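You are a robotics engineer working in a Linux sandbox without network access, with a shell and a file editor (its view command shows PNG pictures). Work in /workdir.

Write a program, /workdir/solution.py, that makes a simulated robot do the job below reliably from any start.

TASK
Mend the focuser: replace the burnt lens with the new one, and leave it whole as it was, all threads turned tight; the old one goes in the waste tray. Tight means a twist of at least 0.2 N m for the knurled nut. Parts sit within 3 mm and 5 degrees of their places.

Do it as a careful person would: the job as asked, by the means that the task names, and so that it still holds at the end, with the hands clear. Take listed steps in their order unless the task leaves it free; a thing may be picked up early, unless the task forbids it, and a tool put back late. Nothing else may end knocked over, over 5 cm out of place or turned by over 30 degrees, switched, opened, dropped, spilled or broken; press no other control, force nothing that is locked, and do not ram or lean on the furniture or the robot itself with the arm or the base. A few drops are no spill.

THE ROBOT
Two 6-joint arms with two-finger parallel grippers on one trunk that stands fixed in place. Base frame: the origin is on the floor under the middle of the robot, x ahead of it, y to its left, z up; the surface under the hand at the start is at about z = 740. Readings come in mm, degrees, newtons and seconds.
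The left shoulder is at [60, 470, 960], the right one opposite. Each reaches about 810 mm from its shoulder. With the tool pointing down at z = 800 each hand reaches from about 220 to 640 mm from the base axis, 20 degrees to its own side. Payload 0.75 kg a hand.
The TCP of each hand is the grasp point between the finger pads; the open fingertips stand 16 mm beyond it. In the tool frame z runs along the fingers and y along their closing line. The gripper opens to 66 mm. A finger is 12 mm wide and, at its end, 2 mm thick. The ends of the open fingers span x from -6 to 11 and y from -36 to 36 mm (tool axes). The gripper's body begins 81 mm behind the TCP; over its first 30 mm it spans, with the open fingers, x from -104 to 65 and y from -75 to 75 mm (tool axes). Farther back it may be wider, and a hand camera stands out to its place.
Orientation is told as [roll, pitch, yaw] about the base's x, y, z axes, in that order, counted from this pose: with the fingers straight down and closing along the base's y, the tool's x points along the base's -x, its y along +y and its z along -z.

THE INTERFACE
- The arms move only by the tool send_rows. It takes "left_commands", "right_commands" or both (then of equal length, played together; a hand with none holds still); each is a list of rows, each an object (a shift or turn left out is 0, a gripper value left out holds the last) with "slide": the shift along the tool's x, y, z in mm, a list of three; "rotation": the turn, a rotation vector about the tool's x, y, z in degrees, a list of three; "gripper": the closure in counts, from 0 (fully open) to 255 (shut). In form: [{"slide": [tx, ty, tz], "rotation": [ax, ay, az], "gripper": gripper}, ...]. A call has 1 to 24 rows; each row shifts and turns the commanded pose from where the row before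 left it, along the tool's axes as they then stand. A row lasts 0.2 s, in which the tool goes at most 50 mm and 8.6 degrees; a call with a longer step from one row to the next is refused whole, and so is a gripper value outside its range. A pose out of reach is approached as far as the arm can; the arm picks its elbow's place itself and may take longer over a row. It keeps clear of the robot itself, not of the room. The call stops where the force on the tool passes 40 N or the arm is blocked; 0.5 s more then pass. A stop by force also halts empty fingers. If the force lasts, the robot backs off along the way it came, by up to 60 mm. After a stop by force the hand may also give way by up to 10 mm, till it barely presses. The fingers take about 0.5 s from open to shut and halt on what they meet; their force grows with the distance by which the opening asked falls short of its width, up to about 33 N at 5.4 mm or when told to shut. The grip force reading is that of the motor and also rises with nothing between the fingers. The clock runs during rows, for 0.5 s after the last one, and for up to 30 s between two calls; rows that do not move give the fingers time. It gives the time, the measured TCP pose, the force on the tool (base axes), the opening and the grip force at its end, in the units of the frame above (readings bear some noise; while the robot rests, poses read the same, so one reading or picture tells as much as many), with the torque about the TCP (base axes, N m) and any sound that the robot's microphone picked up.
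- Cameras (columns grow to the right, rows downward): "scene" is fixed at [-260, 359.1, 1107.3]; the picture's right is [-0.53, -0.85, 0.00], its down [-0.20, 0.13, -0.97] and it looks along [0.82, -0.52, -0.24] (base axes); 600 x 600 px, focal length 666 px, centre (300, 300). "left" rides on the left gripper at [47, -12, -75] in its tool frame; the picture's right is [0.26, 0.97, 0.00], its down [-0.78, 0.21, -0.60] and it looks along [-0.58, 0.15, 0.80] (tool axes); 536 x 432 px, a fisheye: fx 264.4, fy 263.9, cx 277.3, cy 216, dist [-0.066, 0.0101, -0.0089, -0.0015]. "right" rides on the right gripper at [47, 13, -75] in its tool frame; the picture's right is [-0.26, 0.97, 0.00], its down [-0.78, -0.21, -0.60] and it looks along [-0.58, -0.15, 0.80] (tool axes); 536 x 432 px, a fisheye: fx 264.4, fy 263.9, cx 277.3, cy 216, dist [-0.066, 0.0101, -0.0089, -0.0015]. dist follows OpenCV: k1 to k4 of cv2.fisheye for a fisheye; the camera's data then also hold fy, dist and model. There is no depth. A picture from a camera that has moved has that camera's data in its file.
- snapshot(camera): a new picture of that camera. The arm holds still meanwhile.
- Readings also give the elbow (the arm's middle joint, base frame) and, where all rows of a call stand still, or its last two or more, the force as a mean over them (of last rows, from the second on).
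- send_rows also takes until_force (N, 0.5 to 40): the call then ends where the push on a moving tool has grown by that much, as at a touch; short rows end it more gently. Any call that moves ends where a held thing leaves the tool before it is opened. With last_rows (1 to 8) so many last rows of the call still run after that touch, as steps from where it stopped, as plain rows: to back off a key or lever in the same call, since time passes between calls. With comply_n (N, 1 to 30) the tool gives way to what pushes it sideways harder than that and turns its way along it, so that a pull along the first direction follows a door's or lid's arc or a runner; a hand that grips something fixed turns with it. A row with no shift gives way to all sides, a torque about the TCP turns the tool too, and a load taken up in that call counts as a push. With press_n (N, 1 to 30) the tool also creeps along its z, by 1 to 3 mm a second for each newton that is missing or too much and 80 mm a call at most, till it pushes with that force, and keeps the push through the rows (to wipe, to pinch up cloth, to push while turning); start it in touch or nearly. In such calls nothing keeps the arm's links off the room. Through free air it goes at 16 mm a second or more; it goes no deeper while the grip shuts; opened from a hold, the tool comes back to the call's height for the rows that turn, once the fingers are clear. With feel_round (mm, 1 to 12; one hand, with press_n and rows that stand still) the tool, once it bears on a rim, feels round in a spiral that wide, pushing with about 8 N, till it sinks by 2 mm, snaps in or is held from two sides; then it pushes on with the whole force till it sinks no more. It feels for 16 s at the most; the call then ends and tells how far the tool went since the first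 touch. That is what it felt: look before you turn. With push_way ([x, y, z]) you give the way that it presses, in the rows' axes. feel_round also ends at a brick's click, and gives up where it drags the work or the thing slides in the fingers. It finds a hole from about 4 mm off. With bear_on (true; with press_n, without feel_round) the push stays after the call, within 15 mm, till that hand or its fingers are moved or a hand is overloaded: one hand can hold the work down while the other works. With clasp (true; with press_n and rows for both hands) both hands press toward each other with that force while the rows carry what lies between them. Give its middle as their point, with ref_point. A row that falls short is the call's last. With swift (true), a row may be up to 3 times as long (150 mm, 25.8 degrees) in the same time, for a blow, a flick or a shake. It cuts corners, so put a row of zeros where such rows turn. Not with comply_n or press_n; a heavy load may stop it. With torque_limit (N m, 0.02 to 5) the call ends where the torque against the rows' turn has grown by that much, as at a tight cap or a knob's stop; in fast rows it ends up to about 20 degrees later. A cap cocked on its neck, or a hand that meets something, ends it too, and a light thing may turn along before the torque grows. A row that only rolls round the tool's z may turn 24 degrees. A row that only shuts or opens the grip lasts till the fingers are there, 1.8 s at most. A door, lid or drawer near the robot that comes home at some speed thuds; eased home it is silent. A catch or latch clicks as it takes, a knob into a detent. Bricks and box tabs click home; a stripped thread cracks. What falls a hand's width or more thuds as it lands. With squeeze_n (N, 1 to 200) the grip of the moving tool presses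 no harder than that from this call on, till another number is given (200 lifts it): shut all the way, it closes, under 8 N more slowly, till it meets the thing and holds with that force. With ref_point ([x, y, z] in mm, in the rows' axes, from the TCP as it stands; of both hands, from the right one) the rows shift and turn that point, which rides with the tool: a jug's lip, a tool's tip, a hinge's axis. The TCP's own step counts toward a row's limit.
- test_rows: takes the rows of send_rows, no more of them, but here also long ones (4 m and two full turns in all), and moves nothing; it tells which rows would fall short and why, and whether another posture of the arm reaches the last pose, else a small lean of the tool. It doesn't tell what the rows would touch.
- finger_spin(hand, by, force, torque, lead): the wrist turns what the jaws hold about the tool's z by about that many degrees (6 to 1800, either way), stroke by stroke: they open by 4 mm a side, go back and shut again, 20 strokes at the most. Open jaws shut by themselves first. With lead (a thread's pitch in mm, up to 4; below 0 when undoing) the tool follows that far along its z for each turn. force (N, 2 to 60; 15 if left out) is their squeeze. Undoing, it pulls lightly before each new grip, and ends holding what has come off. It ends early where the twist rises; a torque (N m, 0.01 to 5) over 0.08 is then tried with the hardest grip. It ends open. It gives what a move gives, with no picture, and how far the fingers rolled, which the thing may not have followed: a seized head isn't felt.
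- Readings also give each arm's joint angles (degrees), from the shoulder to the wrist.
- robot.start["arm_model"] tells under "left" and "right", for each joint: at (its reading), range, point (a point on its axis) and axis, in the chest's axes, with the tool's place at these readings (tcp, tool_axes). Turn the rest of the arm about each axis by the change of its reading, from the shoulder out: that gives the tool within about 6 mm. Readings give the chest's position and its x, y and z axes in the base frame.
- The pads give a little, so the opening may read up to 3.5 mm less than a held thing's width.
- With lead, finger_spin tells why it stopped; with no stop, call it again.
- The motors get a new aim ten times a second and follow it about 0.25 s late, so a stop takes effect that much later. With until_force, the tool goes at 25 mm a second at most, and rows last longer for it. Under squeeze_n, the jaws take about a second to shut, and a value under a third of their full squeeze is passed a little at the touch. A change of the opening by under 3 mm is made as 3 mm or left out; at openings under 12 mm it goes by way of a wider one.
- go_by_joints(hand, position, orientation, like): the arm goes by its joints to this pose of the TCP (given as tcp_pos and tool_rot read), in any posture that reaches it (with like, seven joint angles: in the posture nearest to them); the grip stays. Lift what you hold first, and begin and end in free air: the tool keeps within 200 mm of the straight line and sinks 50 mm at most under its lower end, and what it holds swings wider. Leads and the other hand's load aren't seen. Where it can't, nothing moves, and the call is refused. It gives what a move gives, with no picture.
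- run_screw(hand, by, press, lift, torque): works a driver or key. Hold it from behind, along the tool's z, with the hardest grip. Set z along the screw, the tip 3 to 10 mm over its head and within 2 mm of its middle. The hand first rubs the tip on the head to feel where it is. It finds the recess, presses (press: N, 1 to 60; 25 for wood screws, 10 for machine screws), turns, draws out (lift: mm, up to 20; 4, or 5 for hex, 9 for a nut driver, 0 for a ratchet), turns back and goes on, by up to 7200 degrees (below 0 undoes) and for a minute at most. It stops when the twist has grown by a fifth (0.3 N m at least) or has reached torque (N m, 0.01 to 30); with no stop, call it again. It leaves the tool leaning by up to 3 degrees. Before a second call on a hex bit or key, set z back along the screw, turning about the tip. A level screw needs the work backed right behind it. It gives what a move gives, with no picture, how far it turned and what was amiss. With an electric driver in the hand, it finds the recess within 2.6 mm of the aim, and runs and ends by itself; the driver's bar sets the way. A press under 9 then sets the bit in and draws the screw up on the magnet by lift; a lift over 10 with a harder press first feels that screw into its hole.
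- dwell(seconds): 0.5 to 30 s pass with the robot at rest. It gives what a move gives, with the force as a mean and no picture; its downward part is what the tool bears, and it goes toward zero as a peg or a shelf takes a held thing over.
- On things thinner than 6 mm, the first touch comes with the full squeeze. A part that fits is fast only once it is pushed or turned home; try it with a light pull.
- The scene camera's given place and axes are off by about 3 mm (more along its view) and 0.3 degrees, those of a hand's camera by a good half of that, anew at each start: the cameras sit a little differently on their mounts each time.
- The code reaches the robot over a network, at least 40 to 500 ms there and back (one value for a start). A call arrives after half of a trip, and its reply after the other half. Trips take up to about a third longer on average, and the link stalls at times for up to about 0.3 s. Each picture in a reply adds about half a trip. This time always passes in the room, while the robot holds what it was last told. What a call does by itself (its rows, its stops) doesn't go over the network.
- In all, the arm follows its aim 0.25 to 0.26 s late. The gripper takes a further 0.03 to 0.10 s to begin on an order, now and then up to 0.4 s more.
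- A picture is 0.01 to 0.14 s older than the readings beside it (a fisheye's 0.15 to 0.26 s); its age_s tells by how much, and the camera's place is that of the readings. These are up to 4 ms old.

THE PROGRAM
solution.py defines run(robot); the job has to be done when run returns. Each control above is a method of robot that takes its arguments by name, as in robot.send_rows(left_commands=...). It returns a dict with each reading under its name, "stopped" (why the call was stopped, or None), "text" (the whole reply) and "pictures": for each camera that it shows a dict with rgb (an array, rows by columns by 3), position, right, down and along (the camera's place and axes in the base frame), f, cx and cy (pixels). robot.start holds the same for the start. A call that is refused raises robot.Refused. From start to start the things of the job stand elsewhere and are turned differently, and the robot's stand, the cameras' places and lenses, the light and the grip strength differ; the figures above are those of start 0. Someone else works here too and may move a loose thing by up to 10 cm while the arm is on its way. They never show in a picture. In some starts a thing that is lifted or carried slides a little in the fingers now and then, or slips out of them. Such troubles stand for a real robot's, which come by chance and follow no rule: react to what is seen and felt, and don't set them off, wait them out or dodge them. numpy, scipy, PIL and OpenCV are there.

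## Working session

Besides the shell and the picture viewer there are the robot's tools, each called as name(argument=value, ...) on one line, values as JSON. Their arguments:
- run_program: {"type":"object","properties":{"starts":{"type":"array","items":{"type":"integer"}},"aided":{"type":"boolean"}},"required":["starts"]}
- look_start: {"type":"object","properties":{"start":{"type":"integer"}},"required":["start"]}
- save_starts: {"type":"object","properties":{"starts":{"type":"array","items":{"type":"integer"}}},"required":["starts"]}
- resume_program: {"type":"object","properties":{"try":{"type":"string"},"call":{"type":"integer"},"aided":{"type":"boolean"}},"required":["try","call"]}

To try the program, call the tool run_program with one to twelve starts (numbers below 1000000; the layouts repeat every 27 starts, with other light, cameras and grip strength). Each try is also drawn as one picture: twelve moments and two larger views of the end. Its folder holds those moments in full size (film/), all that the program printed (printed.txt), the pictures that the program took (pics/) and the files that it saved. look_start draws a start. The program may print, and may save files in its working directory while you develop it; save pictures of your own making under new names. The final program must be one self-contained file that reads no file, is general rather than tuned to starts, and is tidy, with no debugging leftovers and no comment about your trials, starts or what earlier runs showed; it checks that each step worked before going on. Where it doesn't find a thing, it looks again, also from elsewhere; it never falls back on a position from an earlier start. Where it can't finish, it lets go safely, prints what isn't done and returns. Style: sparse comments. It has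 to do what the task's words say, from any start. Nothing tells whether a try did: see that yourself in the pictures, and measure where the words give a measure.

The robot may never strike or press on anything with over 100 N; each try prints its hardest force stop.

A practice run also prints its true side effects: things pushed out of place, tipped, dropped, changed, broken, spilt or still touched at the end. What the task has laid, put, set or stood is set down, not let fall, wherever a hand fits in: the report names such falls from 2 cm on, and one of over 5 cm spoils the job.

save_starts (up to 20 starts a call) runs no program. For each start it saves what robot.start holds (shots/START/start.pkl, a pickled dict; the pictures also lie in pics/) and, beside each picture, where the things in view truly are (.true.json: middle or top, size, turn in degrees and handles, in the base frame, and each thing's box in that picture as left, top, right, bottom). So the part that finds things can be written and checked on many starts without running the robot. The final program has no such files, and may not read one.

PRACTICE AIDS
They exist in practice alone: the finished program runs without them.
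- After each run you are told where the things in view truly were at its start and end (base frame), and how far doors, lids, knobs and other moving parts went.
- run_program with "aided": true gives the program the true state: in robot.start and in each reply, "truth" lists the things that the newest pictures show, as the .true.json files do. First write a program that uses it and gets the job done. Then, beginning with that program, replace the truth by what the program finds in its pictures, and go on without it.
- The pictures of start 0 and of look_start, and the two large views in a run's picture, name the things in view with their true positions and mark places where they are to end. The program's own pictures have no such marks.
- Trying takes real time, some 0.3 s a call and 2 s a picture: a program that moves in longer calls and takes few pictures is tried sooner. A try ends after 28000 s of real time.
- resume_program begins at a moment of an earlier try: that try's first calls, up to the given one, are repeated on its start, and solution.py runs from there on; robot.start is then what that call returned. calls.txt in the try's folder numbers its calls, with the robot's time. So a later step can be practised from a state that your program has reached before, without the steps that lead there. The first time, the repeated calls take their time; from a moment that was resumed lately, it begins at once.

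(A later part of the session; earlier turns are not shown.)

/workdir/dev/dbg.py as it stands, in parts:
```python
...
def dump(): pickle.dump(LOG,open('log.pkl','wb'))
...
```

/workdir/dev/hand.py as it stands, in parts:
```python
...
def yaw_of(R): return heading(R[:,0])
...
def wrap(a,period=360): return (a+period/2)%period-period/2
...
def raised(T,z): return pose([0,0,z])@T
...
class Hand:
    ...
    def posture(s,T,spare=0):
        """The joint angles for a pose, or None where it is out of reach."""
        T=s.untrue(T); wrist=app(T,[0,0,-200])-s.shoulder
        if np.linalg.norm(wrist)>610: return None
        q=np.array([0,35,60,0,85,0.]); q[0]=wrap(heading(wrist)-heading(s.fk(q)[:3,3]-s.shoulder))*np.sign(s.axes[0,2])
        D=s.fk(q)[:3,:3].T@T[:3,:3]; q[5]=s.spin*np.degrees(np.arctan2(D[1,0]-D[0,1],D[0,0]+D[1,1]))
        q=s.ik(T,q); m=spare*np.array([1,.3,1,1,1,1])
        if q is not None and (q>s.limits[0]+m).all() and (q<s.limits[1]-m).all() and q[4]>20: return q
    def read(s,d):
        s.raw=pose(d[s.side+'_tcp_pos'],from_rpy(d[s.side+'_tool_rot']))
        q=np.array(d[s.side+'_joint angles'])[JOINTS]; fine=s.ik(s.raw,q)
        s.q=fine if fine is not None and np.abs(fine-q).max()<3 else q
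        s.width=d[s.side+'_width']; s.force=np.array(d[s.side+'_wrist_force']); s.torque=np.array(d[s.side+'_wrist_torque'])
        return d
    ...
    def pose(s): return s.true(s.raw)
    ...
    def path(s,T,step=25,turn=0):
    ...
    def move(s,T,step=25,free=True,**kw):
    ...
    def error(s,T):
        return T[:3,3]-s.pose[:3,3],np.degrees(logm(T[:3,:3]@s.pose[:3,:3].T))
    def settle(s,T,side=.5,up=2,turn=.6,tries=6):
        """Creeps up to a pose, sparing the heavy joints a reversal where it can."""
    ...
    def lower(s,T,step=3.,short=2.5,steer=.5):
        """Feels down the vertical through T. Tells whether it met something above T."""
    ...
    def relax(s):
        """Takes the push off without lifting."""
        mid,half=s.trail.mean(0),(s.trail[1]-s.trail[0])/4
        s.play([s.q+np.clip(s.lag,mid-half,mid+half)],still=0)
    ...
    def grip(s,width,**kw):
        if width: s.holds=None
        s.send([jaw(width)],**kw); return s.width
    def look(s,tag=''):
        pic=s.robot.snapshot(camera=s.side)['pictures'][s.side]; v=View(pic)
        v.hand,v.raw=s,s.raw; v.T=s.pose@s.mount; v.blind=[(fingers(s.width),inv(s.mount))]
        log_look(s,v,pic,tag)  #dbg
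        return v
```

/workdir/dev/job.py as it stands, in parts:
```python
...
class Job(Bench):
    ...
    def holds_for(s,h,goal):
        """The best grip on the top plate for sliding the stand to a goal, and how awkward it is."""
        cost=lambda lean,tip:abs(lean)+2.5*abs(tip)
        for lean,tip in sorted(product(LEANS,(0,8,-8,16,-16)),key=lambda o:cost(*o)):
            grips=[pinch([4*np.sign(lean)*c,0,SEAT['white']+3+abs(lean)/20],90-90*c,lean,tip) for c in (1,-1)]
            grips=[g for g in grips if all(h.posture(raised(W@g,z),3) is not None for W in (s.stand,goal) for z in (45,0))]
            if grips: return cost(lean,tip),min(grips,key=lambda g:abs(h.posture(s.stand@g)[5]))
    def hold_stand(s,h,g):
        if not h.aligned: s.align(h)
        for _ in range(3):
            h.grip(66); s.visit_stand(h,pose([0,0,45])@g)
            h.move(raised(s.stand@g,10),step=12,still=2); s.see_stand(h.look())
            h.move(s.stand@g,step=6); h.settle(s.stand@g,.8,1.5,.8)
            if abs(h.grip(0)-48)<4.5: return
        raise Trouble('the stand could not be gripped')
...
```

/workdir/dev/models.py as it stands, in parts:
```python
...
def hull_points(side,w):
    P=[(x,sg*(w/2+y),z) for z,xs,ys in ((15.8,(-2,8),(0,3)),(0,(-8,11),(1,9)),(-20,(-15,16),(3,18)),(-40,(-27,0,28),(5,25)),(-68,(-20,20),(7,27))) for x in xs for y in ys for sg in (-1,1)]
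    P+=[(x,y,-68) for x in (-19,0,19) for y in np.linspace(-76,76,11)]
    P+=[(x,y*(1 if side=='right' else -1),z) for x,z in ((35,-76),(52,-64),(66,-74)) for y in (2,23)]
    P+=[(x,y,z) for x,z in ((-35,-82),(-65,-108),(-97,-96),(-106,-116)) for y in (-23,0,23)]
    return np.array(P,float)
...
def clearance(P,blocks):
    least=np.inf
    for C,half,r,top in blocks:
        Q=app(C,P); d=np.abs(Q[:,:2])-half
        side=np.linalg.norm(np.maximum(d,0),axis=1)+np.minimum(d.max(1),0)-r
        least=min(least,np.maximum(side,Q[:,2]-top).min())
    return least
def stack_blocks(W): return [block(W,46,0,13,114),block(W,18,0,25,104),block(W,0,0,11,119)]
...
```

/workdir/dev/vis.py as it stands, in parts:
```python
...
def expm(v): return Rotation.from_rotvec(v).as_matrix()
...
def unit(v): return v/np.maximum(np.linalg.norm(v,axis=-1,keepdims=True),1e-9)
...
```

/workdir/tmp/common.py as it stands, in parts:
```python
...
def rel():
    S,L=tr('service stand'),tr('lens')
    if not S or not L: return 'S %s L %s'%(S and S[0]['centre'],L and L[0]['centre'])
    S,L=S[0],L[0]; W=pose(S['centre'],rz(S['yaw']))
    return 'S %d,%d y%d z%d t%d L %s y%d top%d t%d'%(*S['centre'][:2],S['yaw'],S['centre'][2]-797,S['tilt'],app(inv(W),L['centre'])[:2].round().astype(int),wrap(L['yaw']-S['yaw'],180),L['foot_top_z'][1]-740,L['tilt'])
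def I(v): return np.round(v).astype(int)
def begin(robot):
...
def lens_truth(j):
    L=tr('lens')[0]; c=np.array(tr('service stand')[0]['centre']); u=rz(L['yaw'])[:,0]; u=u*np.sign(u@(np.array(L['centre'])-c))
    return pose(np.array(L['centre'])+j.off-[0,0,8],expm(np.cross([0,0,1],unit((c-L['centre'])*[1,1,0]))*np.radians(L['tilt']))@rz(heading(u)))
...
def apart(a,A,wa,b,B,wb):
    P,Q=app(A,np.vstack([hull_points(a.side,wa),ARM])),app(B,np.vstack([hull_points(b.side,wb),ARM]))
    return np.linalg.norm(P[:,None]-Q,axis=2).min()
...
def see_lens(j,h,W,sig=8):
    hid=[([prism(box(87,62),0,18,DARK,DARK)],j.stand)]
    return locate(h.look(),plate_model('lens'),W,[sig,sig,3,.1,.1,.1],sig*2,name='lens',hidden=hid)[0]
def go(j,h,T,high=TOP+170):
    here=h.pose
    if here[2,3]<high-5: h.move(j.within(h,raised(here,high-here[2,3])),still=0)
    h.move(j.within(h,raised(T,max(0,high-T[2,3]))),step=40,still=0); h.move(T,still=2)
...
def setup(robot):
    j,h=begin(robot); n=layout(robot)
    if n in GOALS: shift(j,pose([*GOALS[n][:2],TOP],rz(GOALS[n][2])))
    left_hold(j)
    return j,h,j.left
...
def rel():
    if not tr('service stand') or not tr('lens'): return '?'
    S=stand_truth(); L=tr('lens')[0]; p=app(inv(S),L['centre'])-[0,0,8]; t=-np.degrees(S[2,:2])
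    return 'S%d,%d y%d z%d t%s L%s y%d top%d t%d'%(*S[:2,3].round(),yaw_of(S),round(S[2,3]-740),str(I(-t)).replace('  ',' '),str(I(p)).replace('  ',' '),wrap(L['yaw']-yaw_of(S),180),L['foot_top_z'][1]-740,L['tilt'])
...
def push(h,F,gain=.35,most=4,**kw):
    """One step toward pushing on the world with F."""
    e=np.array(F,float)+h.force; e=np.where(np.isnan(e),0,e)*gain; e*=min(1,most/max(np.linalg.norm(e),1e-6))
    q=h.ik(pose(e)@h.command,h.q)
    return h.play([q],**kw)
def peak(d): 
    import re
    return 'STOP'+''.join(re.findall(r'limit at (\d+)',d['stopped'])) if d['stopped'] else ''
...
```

run_program(starts=[25,16,21,0], aided=true)

```text
start 25: the program ran to its end; ended at 105 s after 92 calls; force stops 1, the hardest at 40 N; side effects: lh nozzle is still touched; lh lens does not stay where it was left; lh nozzle does not stay where it was left; lh burnt does not stay where it was left; lh window does not stay where it was left; picture: runs/035_start25/film.png
truly, at the start (base frame, mm): service stand middle [408.0, -119.0, 799.0], turned -63.0 degrees; collimator middle [409.0, -118.0, 768.0], turned -63.0 degrees; spacer block middle [408.0, -119.0, 787.0], turned -63.0 degrees; lens middle [470.0, -163.0, 753.0], turned -74.0 degrees; cover glass middle [407.0, -119.0, 822.0], turned -63.0 degrees; nozzle plate middle [406.0, -120.0, 846.0], turned -63.0 degrees; knurled nut middle [385.0, -79.0, 849.0], turned -63.0 degrees; knurled nut middle [427.0, -161.0, 849.0], turned -63.0 degrees; burnt lens middle [407.0, -119.0, 806.0], turned -63.0 degrees; waste tray top [458.0, 160.0, 744.0], turned -59.0 degrees; waste tray middle [458.0, 160.0, 755.0], turned -59.0 degrees; cylinder barrel middle [245.0, 390.0, 765.0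], turned -81.0 degrees
truly, at the end (base frame, mm): service stand middle [384.0, -141.0, 799.0], turned -64.0 degrees; collimator middle [386.0, -140.0, 769.0], turned -64.0 degrees; spacer block middle [385.0, -141.0, 788.0], turned -64.0 degrees; lens middle [462.0, -192.0, 753.0], turned -68.0 degrees; cover glass middle [383.0, -142.0, 823.0], turned -64.0 degrees; nozzle plate middle [382.0, -142.0, 846.0], turned -64.0 degrees; knurled nut middle [362.0, -101.0, 849.0], turned -64.0 degrees; knurled nut middle [402.0, -184.0, 849.0], turned -64.0 degrees; burnt lens middle [384.0, -141.0, 807.0], turned -64.0 degrees; leaflet middle [795.0, -28.0, 873.0], turned -87.0 degrees; waste tray middle [458.0, 160.0, 755.0], turned -59.0 degrees
begin S410,-118 y-62 z2 t[0 2] L[68 34 2] y-11 top27 t6
left (30, 0, 1) 47.4 S409,-118 y-62 z2 t[0 3] L[68 34 1] y-10 top27 t6
left 15 R [2 0 0] L [0 3 9] 47.6 S412,-119 y-63 z2 t[0 2] L[70 35 2] y-9 top27 t6 
left 28 R [ 1  0 -1] L [-6 14 18] 47.8 S415,-121 y-65 z2 t[-1 2] L[71 35 2] y-8 top26 t5 
right 8 R [0 0 2] L [-4 10 15] 47.6 S413,-122 y-63 z2 t[-1 3] L[73 36 2] y-7 top27 t6 
right 16 R [-6 -2 11] L [-6  2 12] 47.6 S405,-126 y-61 z4 t[-1 3] L[74 40 -2] y-6 top25 t7 
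right 26 R [-5 -2 10] L [-8  2 11] 48.5 S389,-134 y-59 z7 t[-4 -1] L[77 44 -1] y-3 top19 t2 
right 26 R [-3 -2  2] L [-6  7 -1] 47.8 S386,-135 y-61 z4 t[-1 2] L[77 45 -1] y-4 top24 t5 STOP40
left 28 R [0 0 1] L [-6  8  7] 47.6 S388,-137 y-63 z3 t[0 3] L[78 46 0] y-4 top27 t6 
right 26 R [-9 -7 16] L [-6  7  5] 47.6 S387,-138 y-63 z3 t[0 3] L[79 45 0] y-4 top28 t7 
left 5 R [-10  -7  19] L [-8 13  2] 47.6 S387,-139 y-64 z3 t[0 3] L[79 45 0] y-3 top28 t6 
right 26 R [-12 -10  26] L [-4  3  4] 47.6 S387,-139 y-64 z2 t[0 3] L[79 45 1] y-3 top28 t6 
lifted S387,-139 y-63 z2 t[0 3] L[80 45 1] y-4 top28 t6
after S387,-139 y-63 z2 t[0 3] L[80 45 1] y-4 top28 t6

start 16: the program ran to its end; ended at 125 s after 97 calls; force stops 3, the hardest at 45 N; side effects: none; picture: runs/035_start16/film.png
truly, at the start (base frame, mm): service stand middle [427.0, -105.0, 797.0], turned -12.0 degrees; collimator middle [427.0, -105.0, 766.0], turned -12.0 degrees; spacer block middle [427.0, -105.0, 785.0], turned -12.0 degrees; lens middle [522.0, -95.0, 749.0], turned -58.0 degrees; cover glass middle [427.0, -105.0, 820.0], turned -12.0 degrees; nozzle plate middle [427.0, -105.0, 843.0], turned -12.0 degrees; knurled nut middle [382.0, -96.0, 847.0], turned -12.0 degrees; knurled nut middle [472.0, -114.0, 847.0], turned -12.0 degrees; burnt lens middle [427.0, -105.0, 804.0], turned -12.0 degrees; waste tray top [521.0, 115.0, 744.0], turned 125.0 degrees; waste tray middle [521.0, 115.0, 755.0], turned 125.0 degrees; cylinder barrel middle [245.0, 390.0, 765.0], turned -81.0 degrees
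truly, at the end (base frame, mm): service stand middle [413.0, -108.0, 798.0], turned -8.0 degrees; collimator middle [413.0, -108.0, 767.0], turned -8.0 degrees; spacer block middle [413.0, -108.0, 786.0], turned -8.0 degrees; lens middle [504.0, -83.0, 751.0], turned -52.0 degrees; cover glass middle [413.0, -109.0, 821.0], turned -8.0 degrees; nozzle plate middle [413.0, -110.0, 845.0], turned -8.0 degrees; knurled nut middle [367.0, -104.0, 848.0], turned -7.0 degrees; knurled nut middle [458.0, -116.0, 848.0], turned -8.0 degrees; burnt lens middle [413.0, -109.0, 805.0], turned -8.0 degrees; waste tray top [521.0, 115.0, 744.0], turned 125.0 degrees; leaflet middle [794.0, -49.0, 873.0], turned -88.0 degrees; waste tray middle [521.0, 115.0, 755.0], turned 125.0 degrees
begin S427,-105 y-11 z0 t[0 0] L[91 29 1] y-46 top19 t3
left (40, 0, 1) 47.4 S427,-105 y-11 z0 t[0 0] L[91 29 1] y-47 top19 t3
left 15 R [1 0 1] L [-6  2 13] 47.4 S427,-106 y-11 z0 t[0 0] L[91 31 1] y-48 top20 t3 
left 28 R [0 0 0] L [-5  3  9] 47.4 S427,-106 y-12 z0 t[0 0] L[91 31 1] y-48 top20 t3 STOP40
right 8 R [-8 -4  2] L [-2  4 -1] 47.4 S426,-106 y-11 z0 t[0 0] L[91 29 2] y-49 top20 t3 
right 16 R [6 3 1] L [0 1 0] 47.7 S425,-103 y-11 z2 t[0 3] L[90 30 -1] y-51 top23 t5 
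right 26 R [-6 -3  4] L [-2  4  0] 48.0 S422,-105 y-10 z2 t[0 3] L[90 33 -1] y-49 top22 t6 STOP40
right 26 R [-6 -3  2] L [-3  4  0] 47.7 S419,-106 y-10 z1 t[0 2] L[89 34 1] y-48 top23 t5 
left 28 R [-4 -2  2] L [-8  8 10] 47.7 S419,-107 y-10 z1 t[0 2] L[88 33 1] y-47 top24 t5 
right 26 R [-15  -9  13] L [-8  8  8] 47.7 S417,-110 y-9 z1 t[0 2] L[88 34 1] y-47 top24 t5 
left 5 R [-13  -9  12] L [-4  0 10] 47.7 S416,-109 y-9 z1 t[0 2] L[88 36 1] y-46 top24 t5 
right 26 R [-21 -16  24] L [-8  6  8] 47.7 S416,-108 y-9 z1 t[0 2] L[87 36 0] y-45 top24 t5 
lifted S415,-109 y-8 z1 t[0 1] L[88 36 1] y-46 top24 t5
after S413,-107 y-8 z1 t[0 2] L[87 36 1] y-44 top24 t5

start 21: the program ran to its end; ended at 135 s after 131 calls; force stops 0; side effects: none; picture: runs/035_start21/film.png
truly, at the start (base frame, mm): service stand middle [535.0, -231.0, 800.0], turned -74.0 degrees; collimator middle [533.0, -231.0, 769.0], turned -74.0 degrees; spacer block middle [534.0, -231.0, 788.0], turned -74.0 degrees; lens middle [495.0, -298.0, 754.0], turned -104.0 degrees; cover glass middle [536.0, -230.0, 823.0], turned -74.0 degrees; nozzle plate middle [538.0, -230.0, 846.0], turned -74.0 degrees; knurled nut middle [525.0, -186.0, 850.0], turned -74.0 degrees; knurled nut middle [551.0, -274.0, 850.0], turned -74.0 degrees; burnt lens middle [535.0, -230.0, 807.0], turned -74.0 degrees; waste tray top [505.0, -17.0, 744.0], turned 167.0 degrees; waste tray middle [505.0, -17.0, 755.0], turned 167.0 degrees; cylinder barrel middle [295.0, 240.0, 765.0], turned -81.0 degrees; leaflet middle [770.0, -58.0, 873.0], turned -93.0 degrees
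truly, at the end (base frame, mm): service stand middle [409.0, -188.0, 799.0], turned -70.0 degrees; collimator middle [408.0, -188.0, 768.0], turned -70.0 degrees; spacer block middle [409.0, -188.0, 787.0], turned -70.0 degrees; lens middle [376.0, -263.0, 754.0], turned -98.0 degrees; cover glass middle [411.0, -187.0, 822.0], turned -70.0 degrees; nozzle plate middle [412.0, -187.0, 846.0], turned -70.0 degrees; knurled nut middle [396.0, -144.0, 849.0], turned -69.0 degrees; knurled nut middle [428.0, -230.0, 849.0], turned -69.0 degrees; burnt lens middle [410.0, -188.0, 806.0], turned -70.0 degrees; waste tray middle [505.0, -17.0, 755.0], turned 167.0 degrees; leaflet middle [770.0, -58.0, 873.0], turned -93.0 degrees
begin S531,-231 y-74 z3 t[ 0 -4] L[ 54 -54  0] y-29 top29 t6
haul True S392,-187 y-70 z2 t[ 0 -3] L[ 55 -54  1] y-28 top29 t6
left (50, 0, 1) 47.5 S393,-186 y-69 z2 t[ 0 -3] L[ 55 -56  1] y-29 top29 t6
left 15 R [2 0 0] L [-6  9  9] 47.5 S395,-187 y-71 z3 t[-1 -3] L[ 57 -55  1] y-27 top28 t6 
left 28 R [2 0 0] L [-11  18  19] 47.5 S398,-190 y-70 z4 t[-3 -1] L[ 57 -56  1] y-28 top22 t3 
right 8 R [ 0 -2  8] L [ 0  3 16] 47.5 S403,-192 y-70 z3 t[ 0 -4] L[ 58 -56 -1] y-28 top30 t7 
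right 16 R [-4 -2 14] L [ 1  2 15] 47.5 S403,-192 y-70 z4 t[ 0 -4] L[ 58 -56 -2] y-28 top30 t7 
right 26 R [-7 -4 24] L [ 2 -4 14] 47.5 S404,-191 y-70 z4 t[-2 -3] L[ 59 -55  0] y-27 top26 t5 
right 26 R [-6 -6 26] L [ 4 -6 13] 47.5 S404,-190 y-69 z5 t[-2 -2] L[ 58 -57 -1] y-28 top24 t4 
left 28 R [-4 -2 19] L [-4  7 21] 47.5 S404,-189 y-70 z6 t[-4 -1] L[ 59 -55 -1] y-27 top21 t3 
right 26 R [-9 -6 27] L [-2  6 19] 47.5 S404,-189 y-70 z6 t[-4 -1] L[ 59 -54 -1] y-27 top19 t3 
left 5 R [-7 -4 28] L [  8 -14  12] 47.5 S404,-189 y-69 z6 t[-4 -1] L[ 58 -56 -2] y-28 top19 t2 
right 26 R [-5 -4 24] L [  7 -10  13] 47.5 S404,-188 y-69 z6 t[-4 -1] L[ 58 -56 -1] y-28 top19 t2 
lifted S405,-188 y-69 z4 t[-2 -2] L[ 59 -56  0] y-28 top25 t4
after S407,-189 y-70 z2 t[ 0 -3] L[ 59 -55  1] y-27 top28 t6

start 0: the program ran to its end; ended at 182 s after 140 calls; force stops 0; side effects: none; picture: runs/035_start0/film.png
truly, at the start (base frame, mm): service stand middle [530.0, -252.0, 805.0], turned -89.0 degrees; collimator middle [528.0, -254.0, 774.0], turned -89.0 degrees; spacer block middle [529.0, -253.0, 793.0], turned -89.0 degrees; lens middle [492.0, -330.0, 752.0], turned -43.0 degrees; cover glass middle [531.0, -250.0, 828.0], turned -89.0 degrees; nozzle plate middle [532.0, -248.0, 852.0], turned -89.0 degrees; knurled nut middle [531.0, -202.0, 851.0], turned -89.0 degrees; knurled nut middle [533.0, -293.0, 859.0], turned -89.0 degrees; burnt lens middle [530.0, -251.0, 812.0], turned -89.0 degrees; waste tray top [397.0, 6.0, 744.0], turned 107.0 degrees; waste tray middle [397.0, 6.0, 755.0], turned 107.0 degrees; cylinder barrel middle [245.0, 290.0, 765.0], turned -81.0 degrees
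truly, at the end (base frame, mm): service stand middle [337.0, -216.0, 805.0], turned -67.0 degrees; collimator middle [337.0, -219.0, 774.0], turned -67.0 degrees; spacer block middle [337.0, -217.0, 793.0], turned -67.0 degrees; lens middle [331.0, -303.0, 752.0], turned -18.0 degrees; cover glass middle [337.0, -214.0, 828.0], turned -67.0 degrees; nozzle plate middle [337.0, -212.0, 852.0], turned -67.0 degrees; knurled nut middle [319.0, -169.0, 851.0], turned -67.0 degrees; knurled nut middle [355.0, -254.0, 859.0], turned -67.0 degrees; burnt lens middle [337.0, -216.0, 812.0], turned -67.0 degrees; waste tray top [397.0, 6.0, 744.0], turned 107.0 degrees; waste tray middle [397.0, 6.0, 755.0], turned 107.0 degrees
begin S527,-256 y-88 z8 t[ 5 -3] L[ 73 -36 -12] y45 top24 t10
haul True S317,-214 y-68 z8 t[ 5 -3] L[ 72 -36 -12] y46 top24 t10
left (40, 0, 1) 47.3 S316,-214 y-68 z8 t[ 5 -3] L[ 73 -35 -12] y46 top24 t10
left 15 R [2 1 0] L [-3  7  5] 47.3 S319,-217 y-68 z8 t[ 5 -3] L[ 73 -36 -12] y46 top24 t10 
left 28 R [1 1 0] L [-6 17 18] 47.5 S322,-223 y-67 z8 t[ 4 -3] L[ 73 -37 -12] y45 top24 t10 
right 8 R [0 0 3] L [-1  0 14] 47.5 S323,-226 y-67 z8 t[ 5 -3] L[ 72 -37 -12] y45 top24 t10 
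right 16 R [-5 -1 21] L [-2  9 16] 47.5 S325,-222 y-67 z8 t[ 4 -3] L[ 73 -36 -12] y46 top23 t8 
right 26 R [-9 -2 32] L [-2 11 17] 47.5 S327,-221 y-66 z8 t[ 4 -3] L[ 72 -36 -13] y46 top23 t8 
right 26 R [-5 -2 22] L [-4 10  5] 47.5 S331,-218 y-66 z8 t[ 4 -3] L[ 73 -37 -12] y47 top23 t8 
left 28 R [-1 -3 19] L [-4 17  9] 47.5 S334,-220 y-67 z8 t[ 4 -3] L[ 72 -36 -12] y48 top23 t8 
right 26 R [-6 -7 26] L [-4 15  8] 47.3 S335,-220 y-67 z8 t[ 4 -3] L[ 73 -35 -13] y48 top23 t9 
left 5 R [-6 -7 27] L [-6 18  5] 47.3 S335,-220 y-66 z8 t[ 4 -3] L[ 73 -36 -13] y48 top23 t9 
right 26 R [-4 -4 26] L [-6 17  7] 47.3 S335,-220 y-66 z8 t[ 4 -3] L[ 72 -36 -12] y48 top23 t8 
lifted S336,-221 y-67 z8 t[ 5 -2] L[ 73 -35 -12] y49 top24 t10
after S337,-221 y-66 z8 t[ 5 -2] L[ 73 -37 -12] y48 top24 t10
```

```bash
cd /workdir; cat >> tmp/common.py <<'E'
def boss_grip(j,h,W):
    def grasp(W,t,a,b):
        return pose(app(W,[46,0,12]),rz(yaw_of(W)+90+t)@DOWN@expm(np.radians([a,0,0]))@expm(np.radians([0,b,0])))@pose([-3,0,-TIP])
    def cost(o):
        G=grasp(W,*o); room=clearance(app(G,hull_points('right',32)),stack_blocks(j.stand))
        out=G[:3,1]*np.sign(G[:3,1]@W[:3,0])
        c=abs(wrap(o[0],180))*.6+abs(o[1])*.8+abs(o[2])*.5+max(0,12-room)*3+(50 if out[2]>-.1 else 0)+max(0,60-apart(h,G,32,j.left,j.left.pose,48))
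        if c>80: return 1e3,room
        q=h.posture(G,2); ok=q is not None and h.posture(raised(G,45)) is not None
        return c+(abs(q[5])*.02 if ok else 1e3),room
    o=min(product([a+b for a in (0,180) for b in (-40,-20,0,20,40)],(-16,-8,8,16),(-30,-20,-10,0,10,20,30)),key=cost); print('grasp',o,I(cost(o)))
    G=grasp(W,*o); h.grip(32); go(j,h,raised(G,45)); W=see_lens(j,h,W)
    h.move(raised(grasp(W,*o),14),step=8,still=2); W=see_lens(j,h,W,4)
    G=grasp(W,*o); h.settle(raised(G,10),side=1,up=4,turn=1)
    m=h.lower(raised(G,-14),2,2.5); print('met',m,h.error(G)[0],'grip',h.grip(0),rel())
    return W
def dwell(j,t):
    d=j.robot.dwell(seconds=t); LAST['d']=d; j.right.read(d); j.left.read(d)
E
cat > solution.py <<'E'
import sys;sys.path[:0]=['/workdir/dev','/workdir/tmp']
from common import *
nan=np.nan
def run(robot):
  try:
    j,h,g=setup(robot)
    for i in range(2): dwell(j,30); print('dwell',rel())
    W=boss_grip(j,h,lens_truth(j)); u=unit(W[:3,0]*[1,1,0])
    for k in range(8):
        if h.width<8: break
        out=''
        for i in range(10 if k==0 else 3):
            d=push(h,[*(u[:2]*29),-3],still=0); g.read(d); out+=peak(d)
            d=push(g,[*(-u[:2]*22),nan],still=0); h.read(d); out+=peak(d)
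        a=rel(); dwell(j,20); print(k,I(h.force),I(g.force),h.width,out,a,'->',rel())
    h.look(); h.relax(); g.relax(); h.grip(32); h.move(raised(h.pose,50),still=2); g.grip(66); h.look()
    print('after',rel())
  finally: dump()
E
```

```text
(no output)
```

run_program(starts=[25,21,0], aided=true)

```text
start 25: the program ran to its end; ended at 135 s after 56 calls; force stops 0; side effects: none; picture: runs/036_start25/film.png
truly, at the start (base frame, mm): service stand middle [408.0, -119.0, 799.0], turned -63.0 degrees; collimator middle [409.0, -118.0, 768.0], turned -63.0 degrees; spacer block middle [408.0, -119.0, 787.0], turned -63.0 degrees; lens middle [470.0, -163.0, 753.0], turned -74.0 degrees; cover glass middle [407.0, -119.0, 822.0], turned -63.0 degrees; nozzle plate middle [406.0, -120.0, 846.0], turned -63.0 degrees; knurled nut middle [385.0, -79.0, 849.0], turned -63.0 degrees; knurled nut middle [427.0, -161.0, 849.0], turned -63.0 degrees; burnt lens middle [407.0, -119.0, 806.0], turned -63.0 degrees; waste tray top [458.0, 160.0, 744.0], turned -59.0 degrees; waste tray middle [458.0, 160.0, 755.0], turned -59.0 degrees; cylinder barrel middle [245.0, 390.0, 765.0], turned -81.0 degrees
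truly, at the end (base frame, mm): service stand middle [397.0, -121.0, 799.0], turned -63.0 degrees; collimator middle [398.0, -120.0, 769.0], turned -63.0 degrees; spacer block middle [397.0, -120.0, 788.0], turned -63.0 degrees; lens middle [477.0, -172.0, 753.0], turned -64.0 degrees; cover glass middle [395.0, -121.0, 823.0], turned -63.0 degrees; nozzle plate middle [394.0, -122.0, 846.0], turned -63.0 degrees; knurled nut middle [373.0, -81.0, 849.0], turned -63.0 degrees; knurled nut middle [415.0, -163.0, 849.0], turned -63.0 degrees; burnt lens middle [396.0, -121.0, 807.0], turned -63.0 degrees; waste tray middle [458.0, 160.0, 755.0], turned -59.0 degrees; leaflet middle [795.0, -28.0, 873.0], turned -87.0 degrees
begin S410,-118 y-62 z2 t[0 2] L[68 34 2] y-11 top27 t6
left (30, 0, 1) 47.4 S410,-118 y-62 z2 t[0 3] L[68 33 1] y-10 top27 t6
dwell S409,-117 y-63 z2 t[0 2] L[73 38 1] y-5 top27 t6
dwell S409,-117 y-61 z2 t[0 3] L[77 38 1] y-5 top27 t6
grasp (0, -16, 0) [13 20]
met True [-0.7   1.97 -0.73] grip 0.0 S398,-117 y-59 z6 t[-3 2] L[81 43 -1] y-3 top21 t4
after S399,-119 y-63 z2 t[0 3] L[82 46 0] y0 top28 t7

start 21: the program ran to its end; ended at 374 s after 159 calls; force stops 1, the hardest at 40 N; side effects: none; picture: runs/036_start21/film.png
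truly, at the start (base frame, mm): service stand middle [535.0, -231.0, 800.0], turned -74.0 degrees; collimator middle [533.0, -231.0, 769.0], turned -74.0 degrees; spacer block middle [534.0, -231.0, 788.0], turned -74.0 degrees; lens middle [495.0, -298.0, 754.0], turned -104.0 degrees; cover glass middle [536.0, -230.0, 823.0], turned -74.0 degrees; nozzle plate middle [538.0, -230.0, 846.0], turned -74.0 degrees; knurled nut middle [525.0, -186.0, 850.0], turned -74.0 degrees; knurled nut middle [551.0, -274.0, 850.0], turned -74.0 degrees; burnt lens middle [535.0, -230.0, 807.0], turned -74.0 degrees; waste tray top [505.0, -17.0, 744.0], turned 167.0 degrees; waste tray middle [505.0, -17.0, 755.0], turned 167.0 degrees; cylinder barrel middle [295.0, 240.0, 765.0], turned -81.0 degrees; leaflet middle [770.0, -58.0, 873.0], turned -93.0 degrees
truly, at the end (base frame, mm): service stand middle [406.0, -180.0, 799.0], turned -71.0 degrees; collimator middle [404.0, -180.0, 768.0], turned -72.0 degrees; spacer block middle [405.0, -180.0, 787.0], turned -71.0 degrees; lens middle [371.0, -261.0, 754.0], turned -100.0 degrees; cover glass middle [407.0, -179.0, 822.0], turned -71.0 degrees; nozzle plate middle [408.0, -179.0, 846.0], turned -71.0 degrees; knurled nut middle [393.0, -136.0, 849.0], turned -71.0 degrees; knurled nut middle [423.0, -223.0, 849.0], turned -71.0 degrees; burnt lens middle [406.0, -179.0, 806.0], turned -71.0 degrees; waste tray middle [505.0, -17.0, 755.0], turned 167.0 degrees; leaflet middle [770.0, -58.0, 873.0], turned -93.0 degrees
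begin S531,-231 y-74 z3 t[ 0 -4] L[ 54 -54  0] y-29 top29 t6
haul True S396,-187 y-70 z2 t[ 0 -3] L[ 56 -55  1] y-28 top29 t6
left (50, 0, 1) 47.5 S397,-187 y-69 z2 t[ 0 -3] L[ 56 -56  1] y-29 top29 t6
dwell S404,-184 y-70 z2 t[ 0 -3] L[ 59 -56  1] y-28 top28 t6
dwell S407,-181 y-70 z2 t[ 0 -2] L[ 62 -57  2] y-28 top28 t6
grasp (0, -16, 0) [13 29]
met True [0.55 0.82 5.73] grip 24.3 S408,-180 y-70 z4 t[-1 -3] L[ 64 -56 -1] y-27 top28 t6
0 [ 4 26 -3] [ -2 -14  -5] 24.3  S406,-181 y-69 z4 t[ 1 -3] L[ 64 -56 -1] y-28 top31 t7 -> S406,-182 y-68 z4 t[ 1 -3] L[ 63 -57 -1] y-29 top31 t7
1 [ 4 30  1] [ -1 -21  -6] 24.3  S406,-182 y-68 z4 t[ 1 -2] L[ 63 -57 -1] y-29 top31 t7 -> S405,-182 y-69 z4 t[ 1 -2] L[ 65 -56 -1] y-29 top31 t7
2 [ 3 27  3] [  0 -23  -6] 24.3  S405,-182 y-69 z4 t[ 2 -2] L[ 65 -57 -1] y-29 top31 t7 -> S405,-182 y-69 z4 t[ 2 -2] L[ 65 -57 -1] y-29 top31 t7
3 [ 4 30  1] [ -1 -24  -5] 24.3  S405,-182 y-69 z4 t[ 2 -2] L[ 65 -57 -1] y-29 top31 t7 -> S405,-182 y-69 z4 t[ 2 -2] L[ 65 -57 -1] y-29 top31 t7
4 [ 3 29  1] [  0 -26  -6] 24.3  S405,-182 y-69 z4 t[ 2 -2] L[ 64 -57 -1] y-29 top31 t7 -> S404,-182 y-69 z4 t[ 2 -2] L[ 65 -58 -1] y-29 top31 t7
5 [ 4 26  5] [ -4 -16  -5] 24.3  S404,-183 y-69 z4 t[ 2 -2] L[ 64 -57 -1] y-29 top31 t7 -> S404,-183 y-69 z4 t[ 2 -2] L[ 65 -57 -1] y-29 top31 t7
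6 [ 3 27  4] [  0 -26  -6] 24.3  S404,-183 y-69 z4 t[ 1 -3] L[ 65 -57 -1] y-29 top31 t7 -> S403,-183 y-69 z4 t[ 2 -2] L[ 65 -57 -1] y-29 top31 t7
7 [ 4 28  2] [ -5 -19  -6] 24.3  S403,-183 y-69 z4 t[ 2 -2] L[ 66 -58 -1] y-29 top31 t7 -> S403,-184 y-69 z4 t[ 2 -3] L[ 65 -57 -2] y-29 top31 t7
after S403,-180 y-71 z2 t[ 0 -3] L[ 66 -57  2] y-28 top28 t6

start 0: the program ran to its end; ended at 277 s after 134 calls; force stops 0; side effects: lh nut0 is still touched; lh lens does not stay where it was left; lh nut0 does not stay where it was left; picture: runs/036_start0/film.png
truly, at the start (base frame, mm): service stand middle [530.0, -252.0, 805.0], turned -89.0 degrees; collimator middle [528.0, -254.0, 774.0], turned -89.0 degrees; spacer block middle [529.0, -253.0, 793.0], turned -89.0 degrees; lens middle [492.0, -330.0, 752.0], turned -43.0 degrees; cover glass middle [531.0, -250.0, 828.0], turned -89.0 degrees; nozzle plate middle [532.0, -248.0, 852.0], turned -89.0 degrees; knurled nut middle [531.0, -202.0, 851.0], turned -89.0 degrees; knurled nut middle [533.0, -293.0, 859.0], turned -89.0 degrees; burnt lens middle [530.0, -251.0, 812.0], turned -89.0 degrees; waste tray top [397.0, 6.0, 744.0], turned 107.0 degrees; waste tray middle [397.0, 6.0, 755.0], turned 107.0 degrees; cylinder barrel middle [245.0, 290.0, 765.0], turned -81.0 degrees
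truly, at the end (base frame, mm): service stand middle [332.0, -215.0, 806.0], turned -56.0 degrees; collimator middle [329.0, -218.0, 776.0], turned -56.0 degrees; spacer block middle [331.0, -216.0, 795.0], turned -56.0 degrees; lens middle [338.0, -303.0, 754.0], turned -11.0 degrees; cover glass middle [334.0, -212.0, 829.0], turned -56.0 degrees; nozzle plate middle [335.0, -210.0, 853.0], turned -56.0 degrees; knurled nut middle [310.0, -171.0, 854.0], turned -56.0 degrees; knurled nut middle [361.0, -248.0, 858.0], turned -56.0 degrees; burnt lens middle [332.0, -214.0, 814.0], turned -56.0 degrees; waste tray top [397.0, 6.0, 744.0], turned 107.0 degrees; waste tray middle [397.0, 6.0, 755.0], turned 107.0 degrees
begin S527,-256 y-88 z8 t[ 5 -3] L[ 73 -36 -12] y45 top24 t10
haul True S317,-213 y-68 z8 t[ 4 -3] L[ 74 -37 -11] y45 top24 t10
left (40, 0, 1) 47.3 S317,-213 y-69 z8 t[ 5 -2] L[ 74 -36 -12] y46 top24 t10
dwell S317,-211 y-68 z8 t[ 4 -3] L[ 74 -36 -11] y45 top24 t10
dwell S318,-211 y-68 z8 t[ 5 -3] L[ 72 -36 -12] y45 top24 t10
grasp (180, 8, 0) [14 14]
met True [-0.   -0.8  11.06] grip 21.1 S320,-208 y-68 z8 t[ 4 -3] L[ 73 -37 -12] y46 top23 t9
0 [-4  4 -8] [ 2 -5 -1] 21.8  S325,-207 y-63 z8 t[6 0] L[ 74 -36 -11] y46 top27 t9 -> S326,-222 y-56 z8 t[ 5 -1] L[ 74 -36 -12] y44 top26 t8
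1 [-2  0  0] [ 1 -3 -1] 0.0 STOPSTOP S326,-221 y-56 z8 t[ 4 -3] L[ 74 -36 -12] y45 top24 t10 -> S326,-221 y-56 z8 t[ 4 -3] L[ 74 -36 -12] y45 top24 t10
after S327,-221 y-55 z9 t[ 3 -7] L[ 74 -37 -11] y44 top31 t13
```

```bash
cd /workdir; cat > solution.py <<'E'
import sys;sys.path[:0]=['/workdir/dev','/workdir/tmp']
from common import *
nan=np.nan
def run(robot):
  try:
    j,h=begin(robot); dwell(j,30); print('untouched',rel())
    j.hold_stand(h,j.holds_for(h,j.stand)[1]); h.relax()
    for i in range(8):
        dwell(j,30); dwell(j,30); print(i,I(h.force),rel())
    h.relax(); h.grip(66); h.move(raised(h.pose,70),still=2); h.look()
    print('after',rel())
  finally: dump()
E
```

```text
(no output)
```

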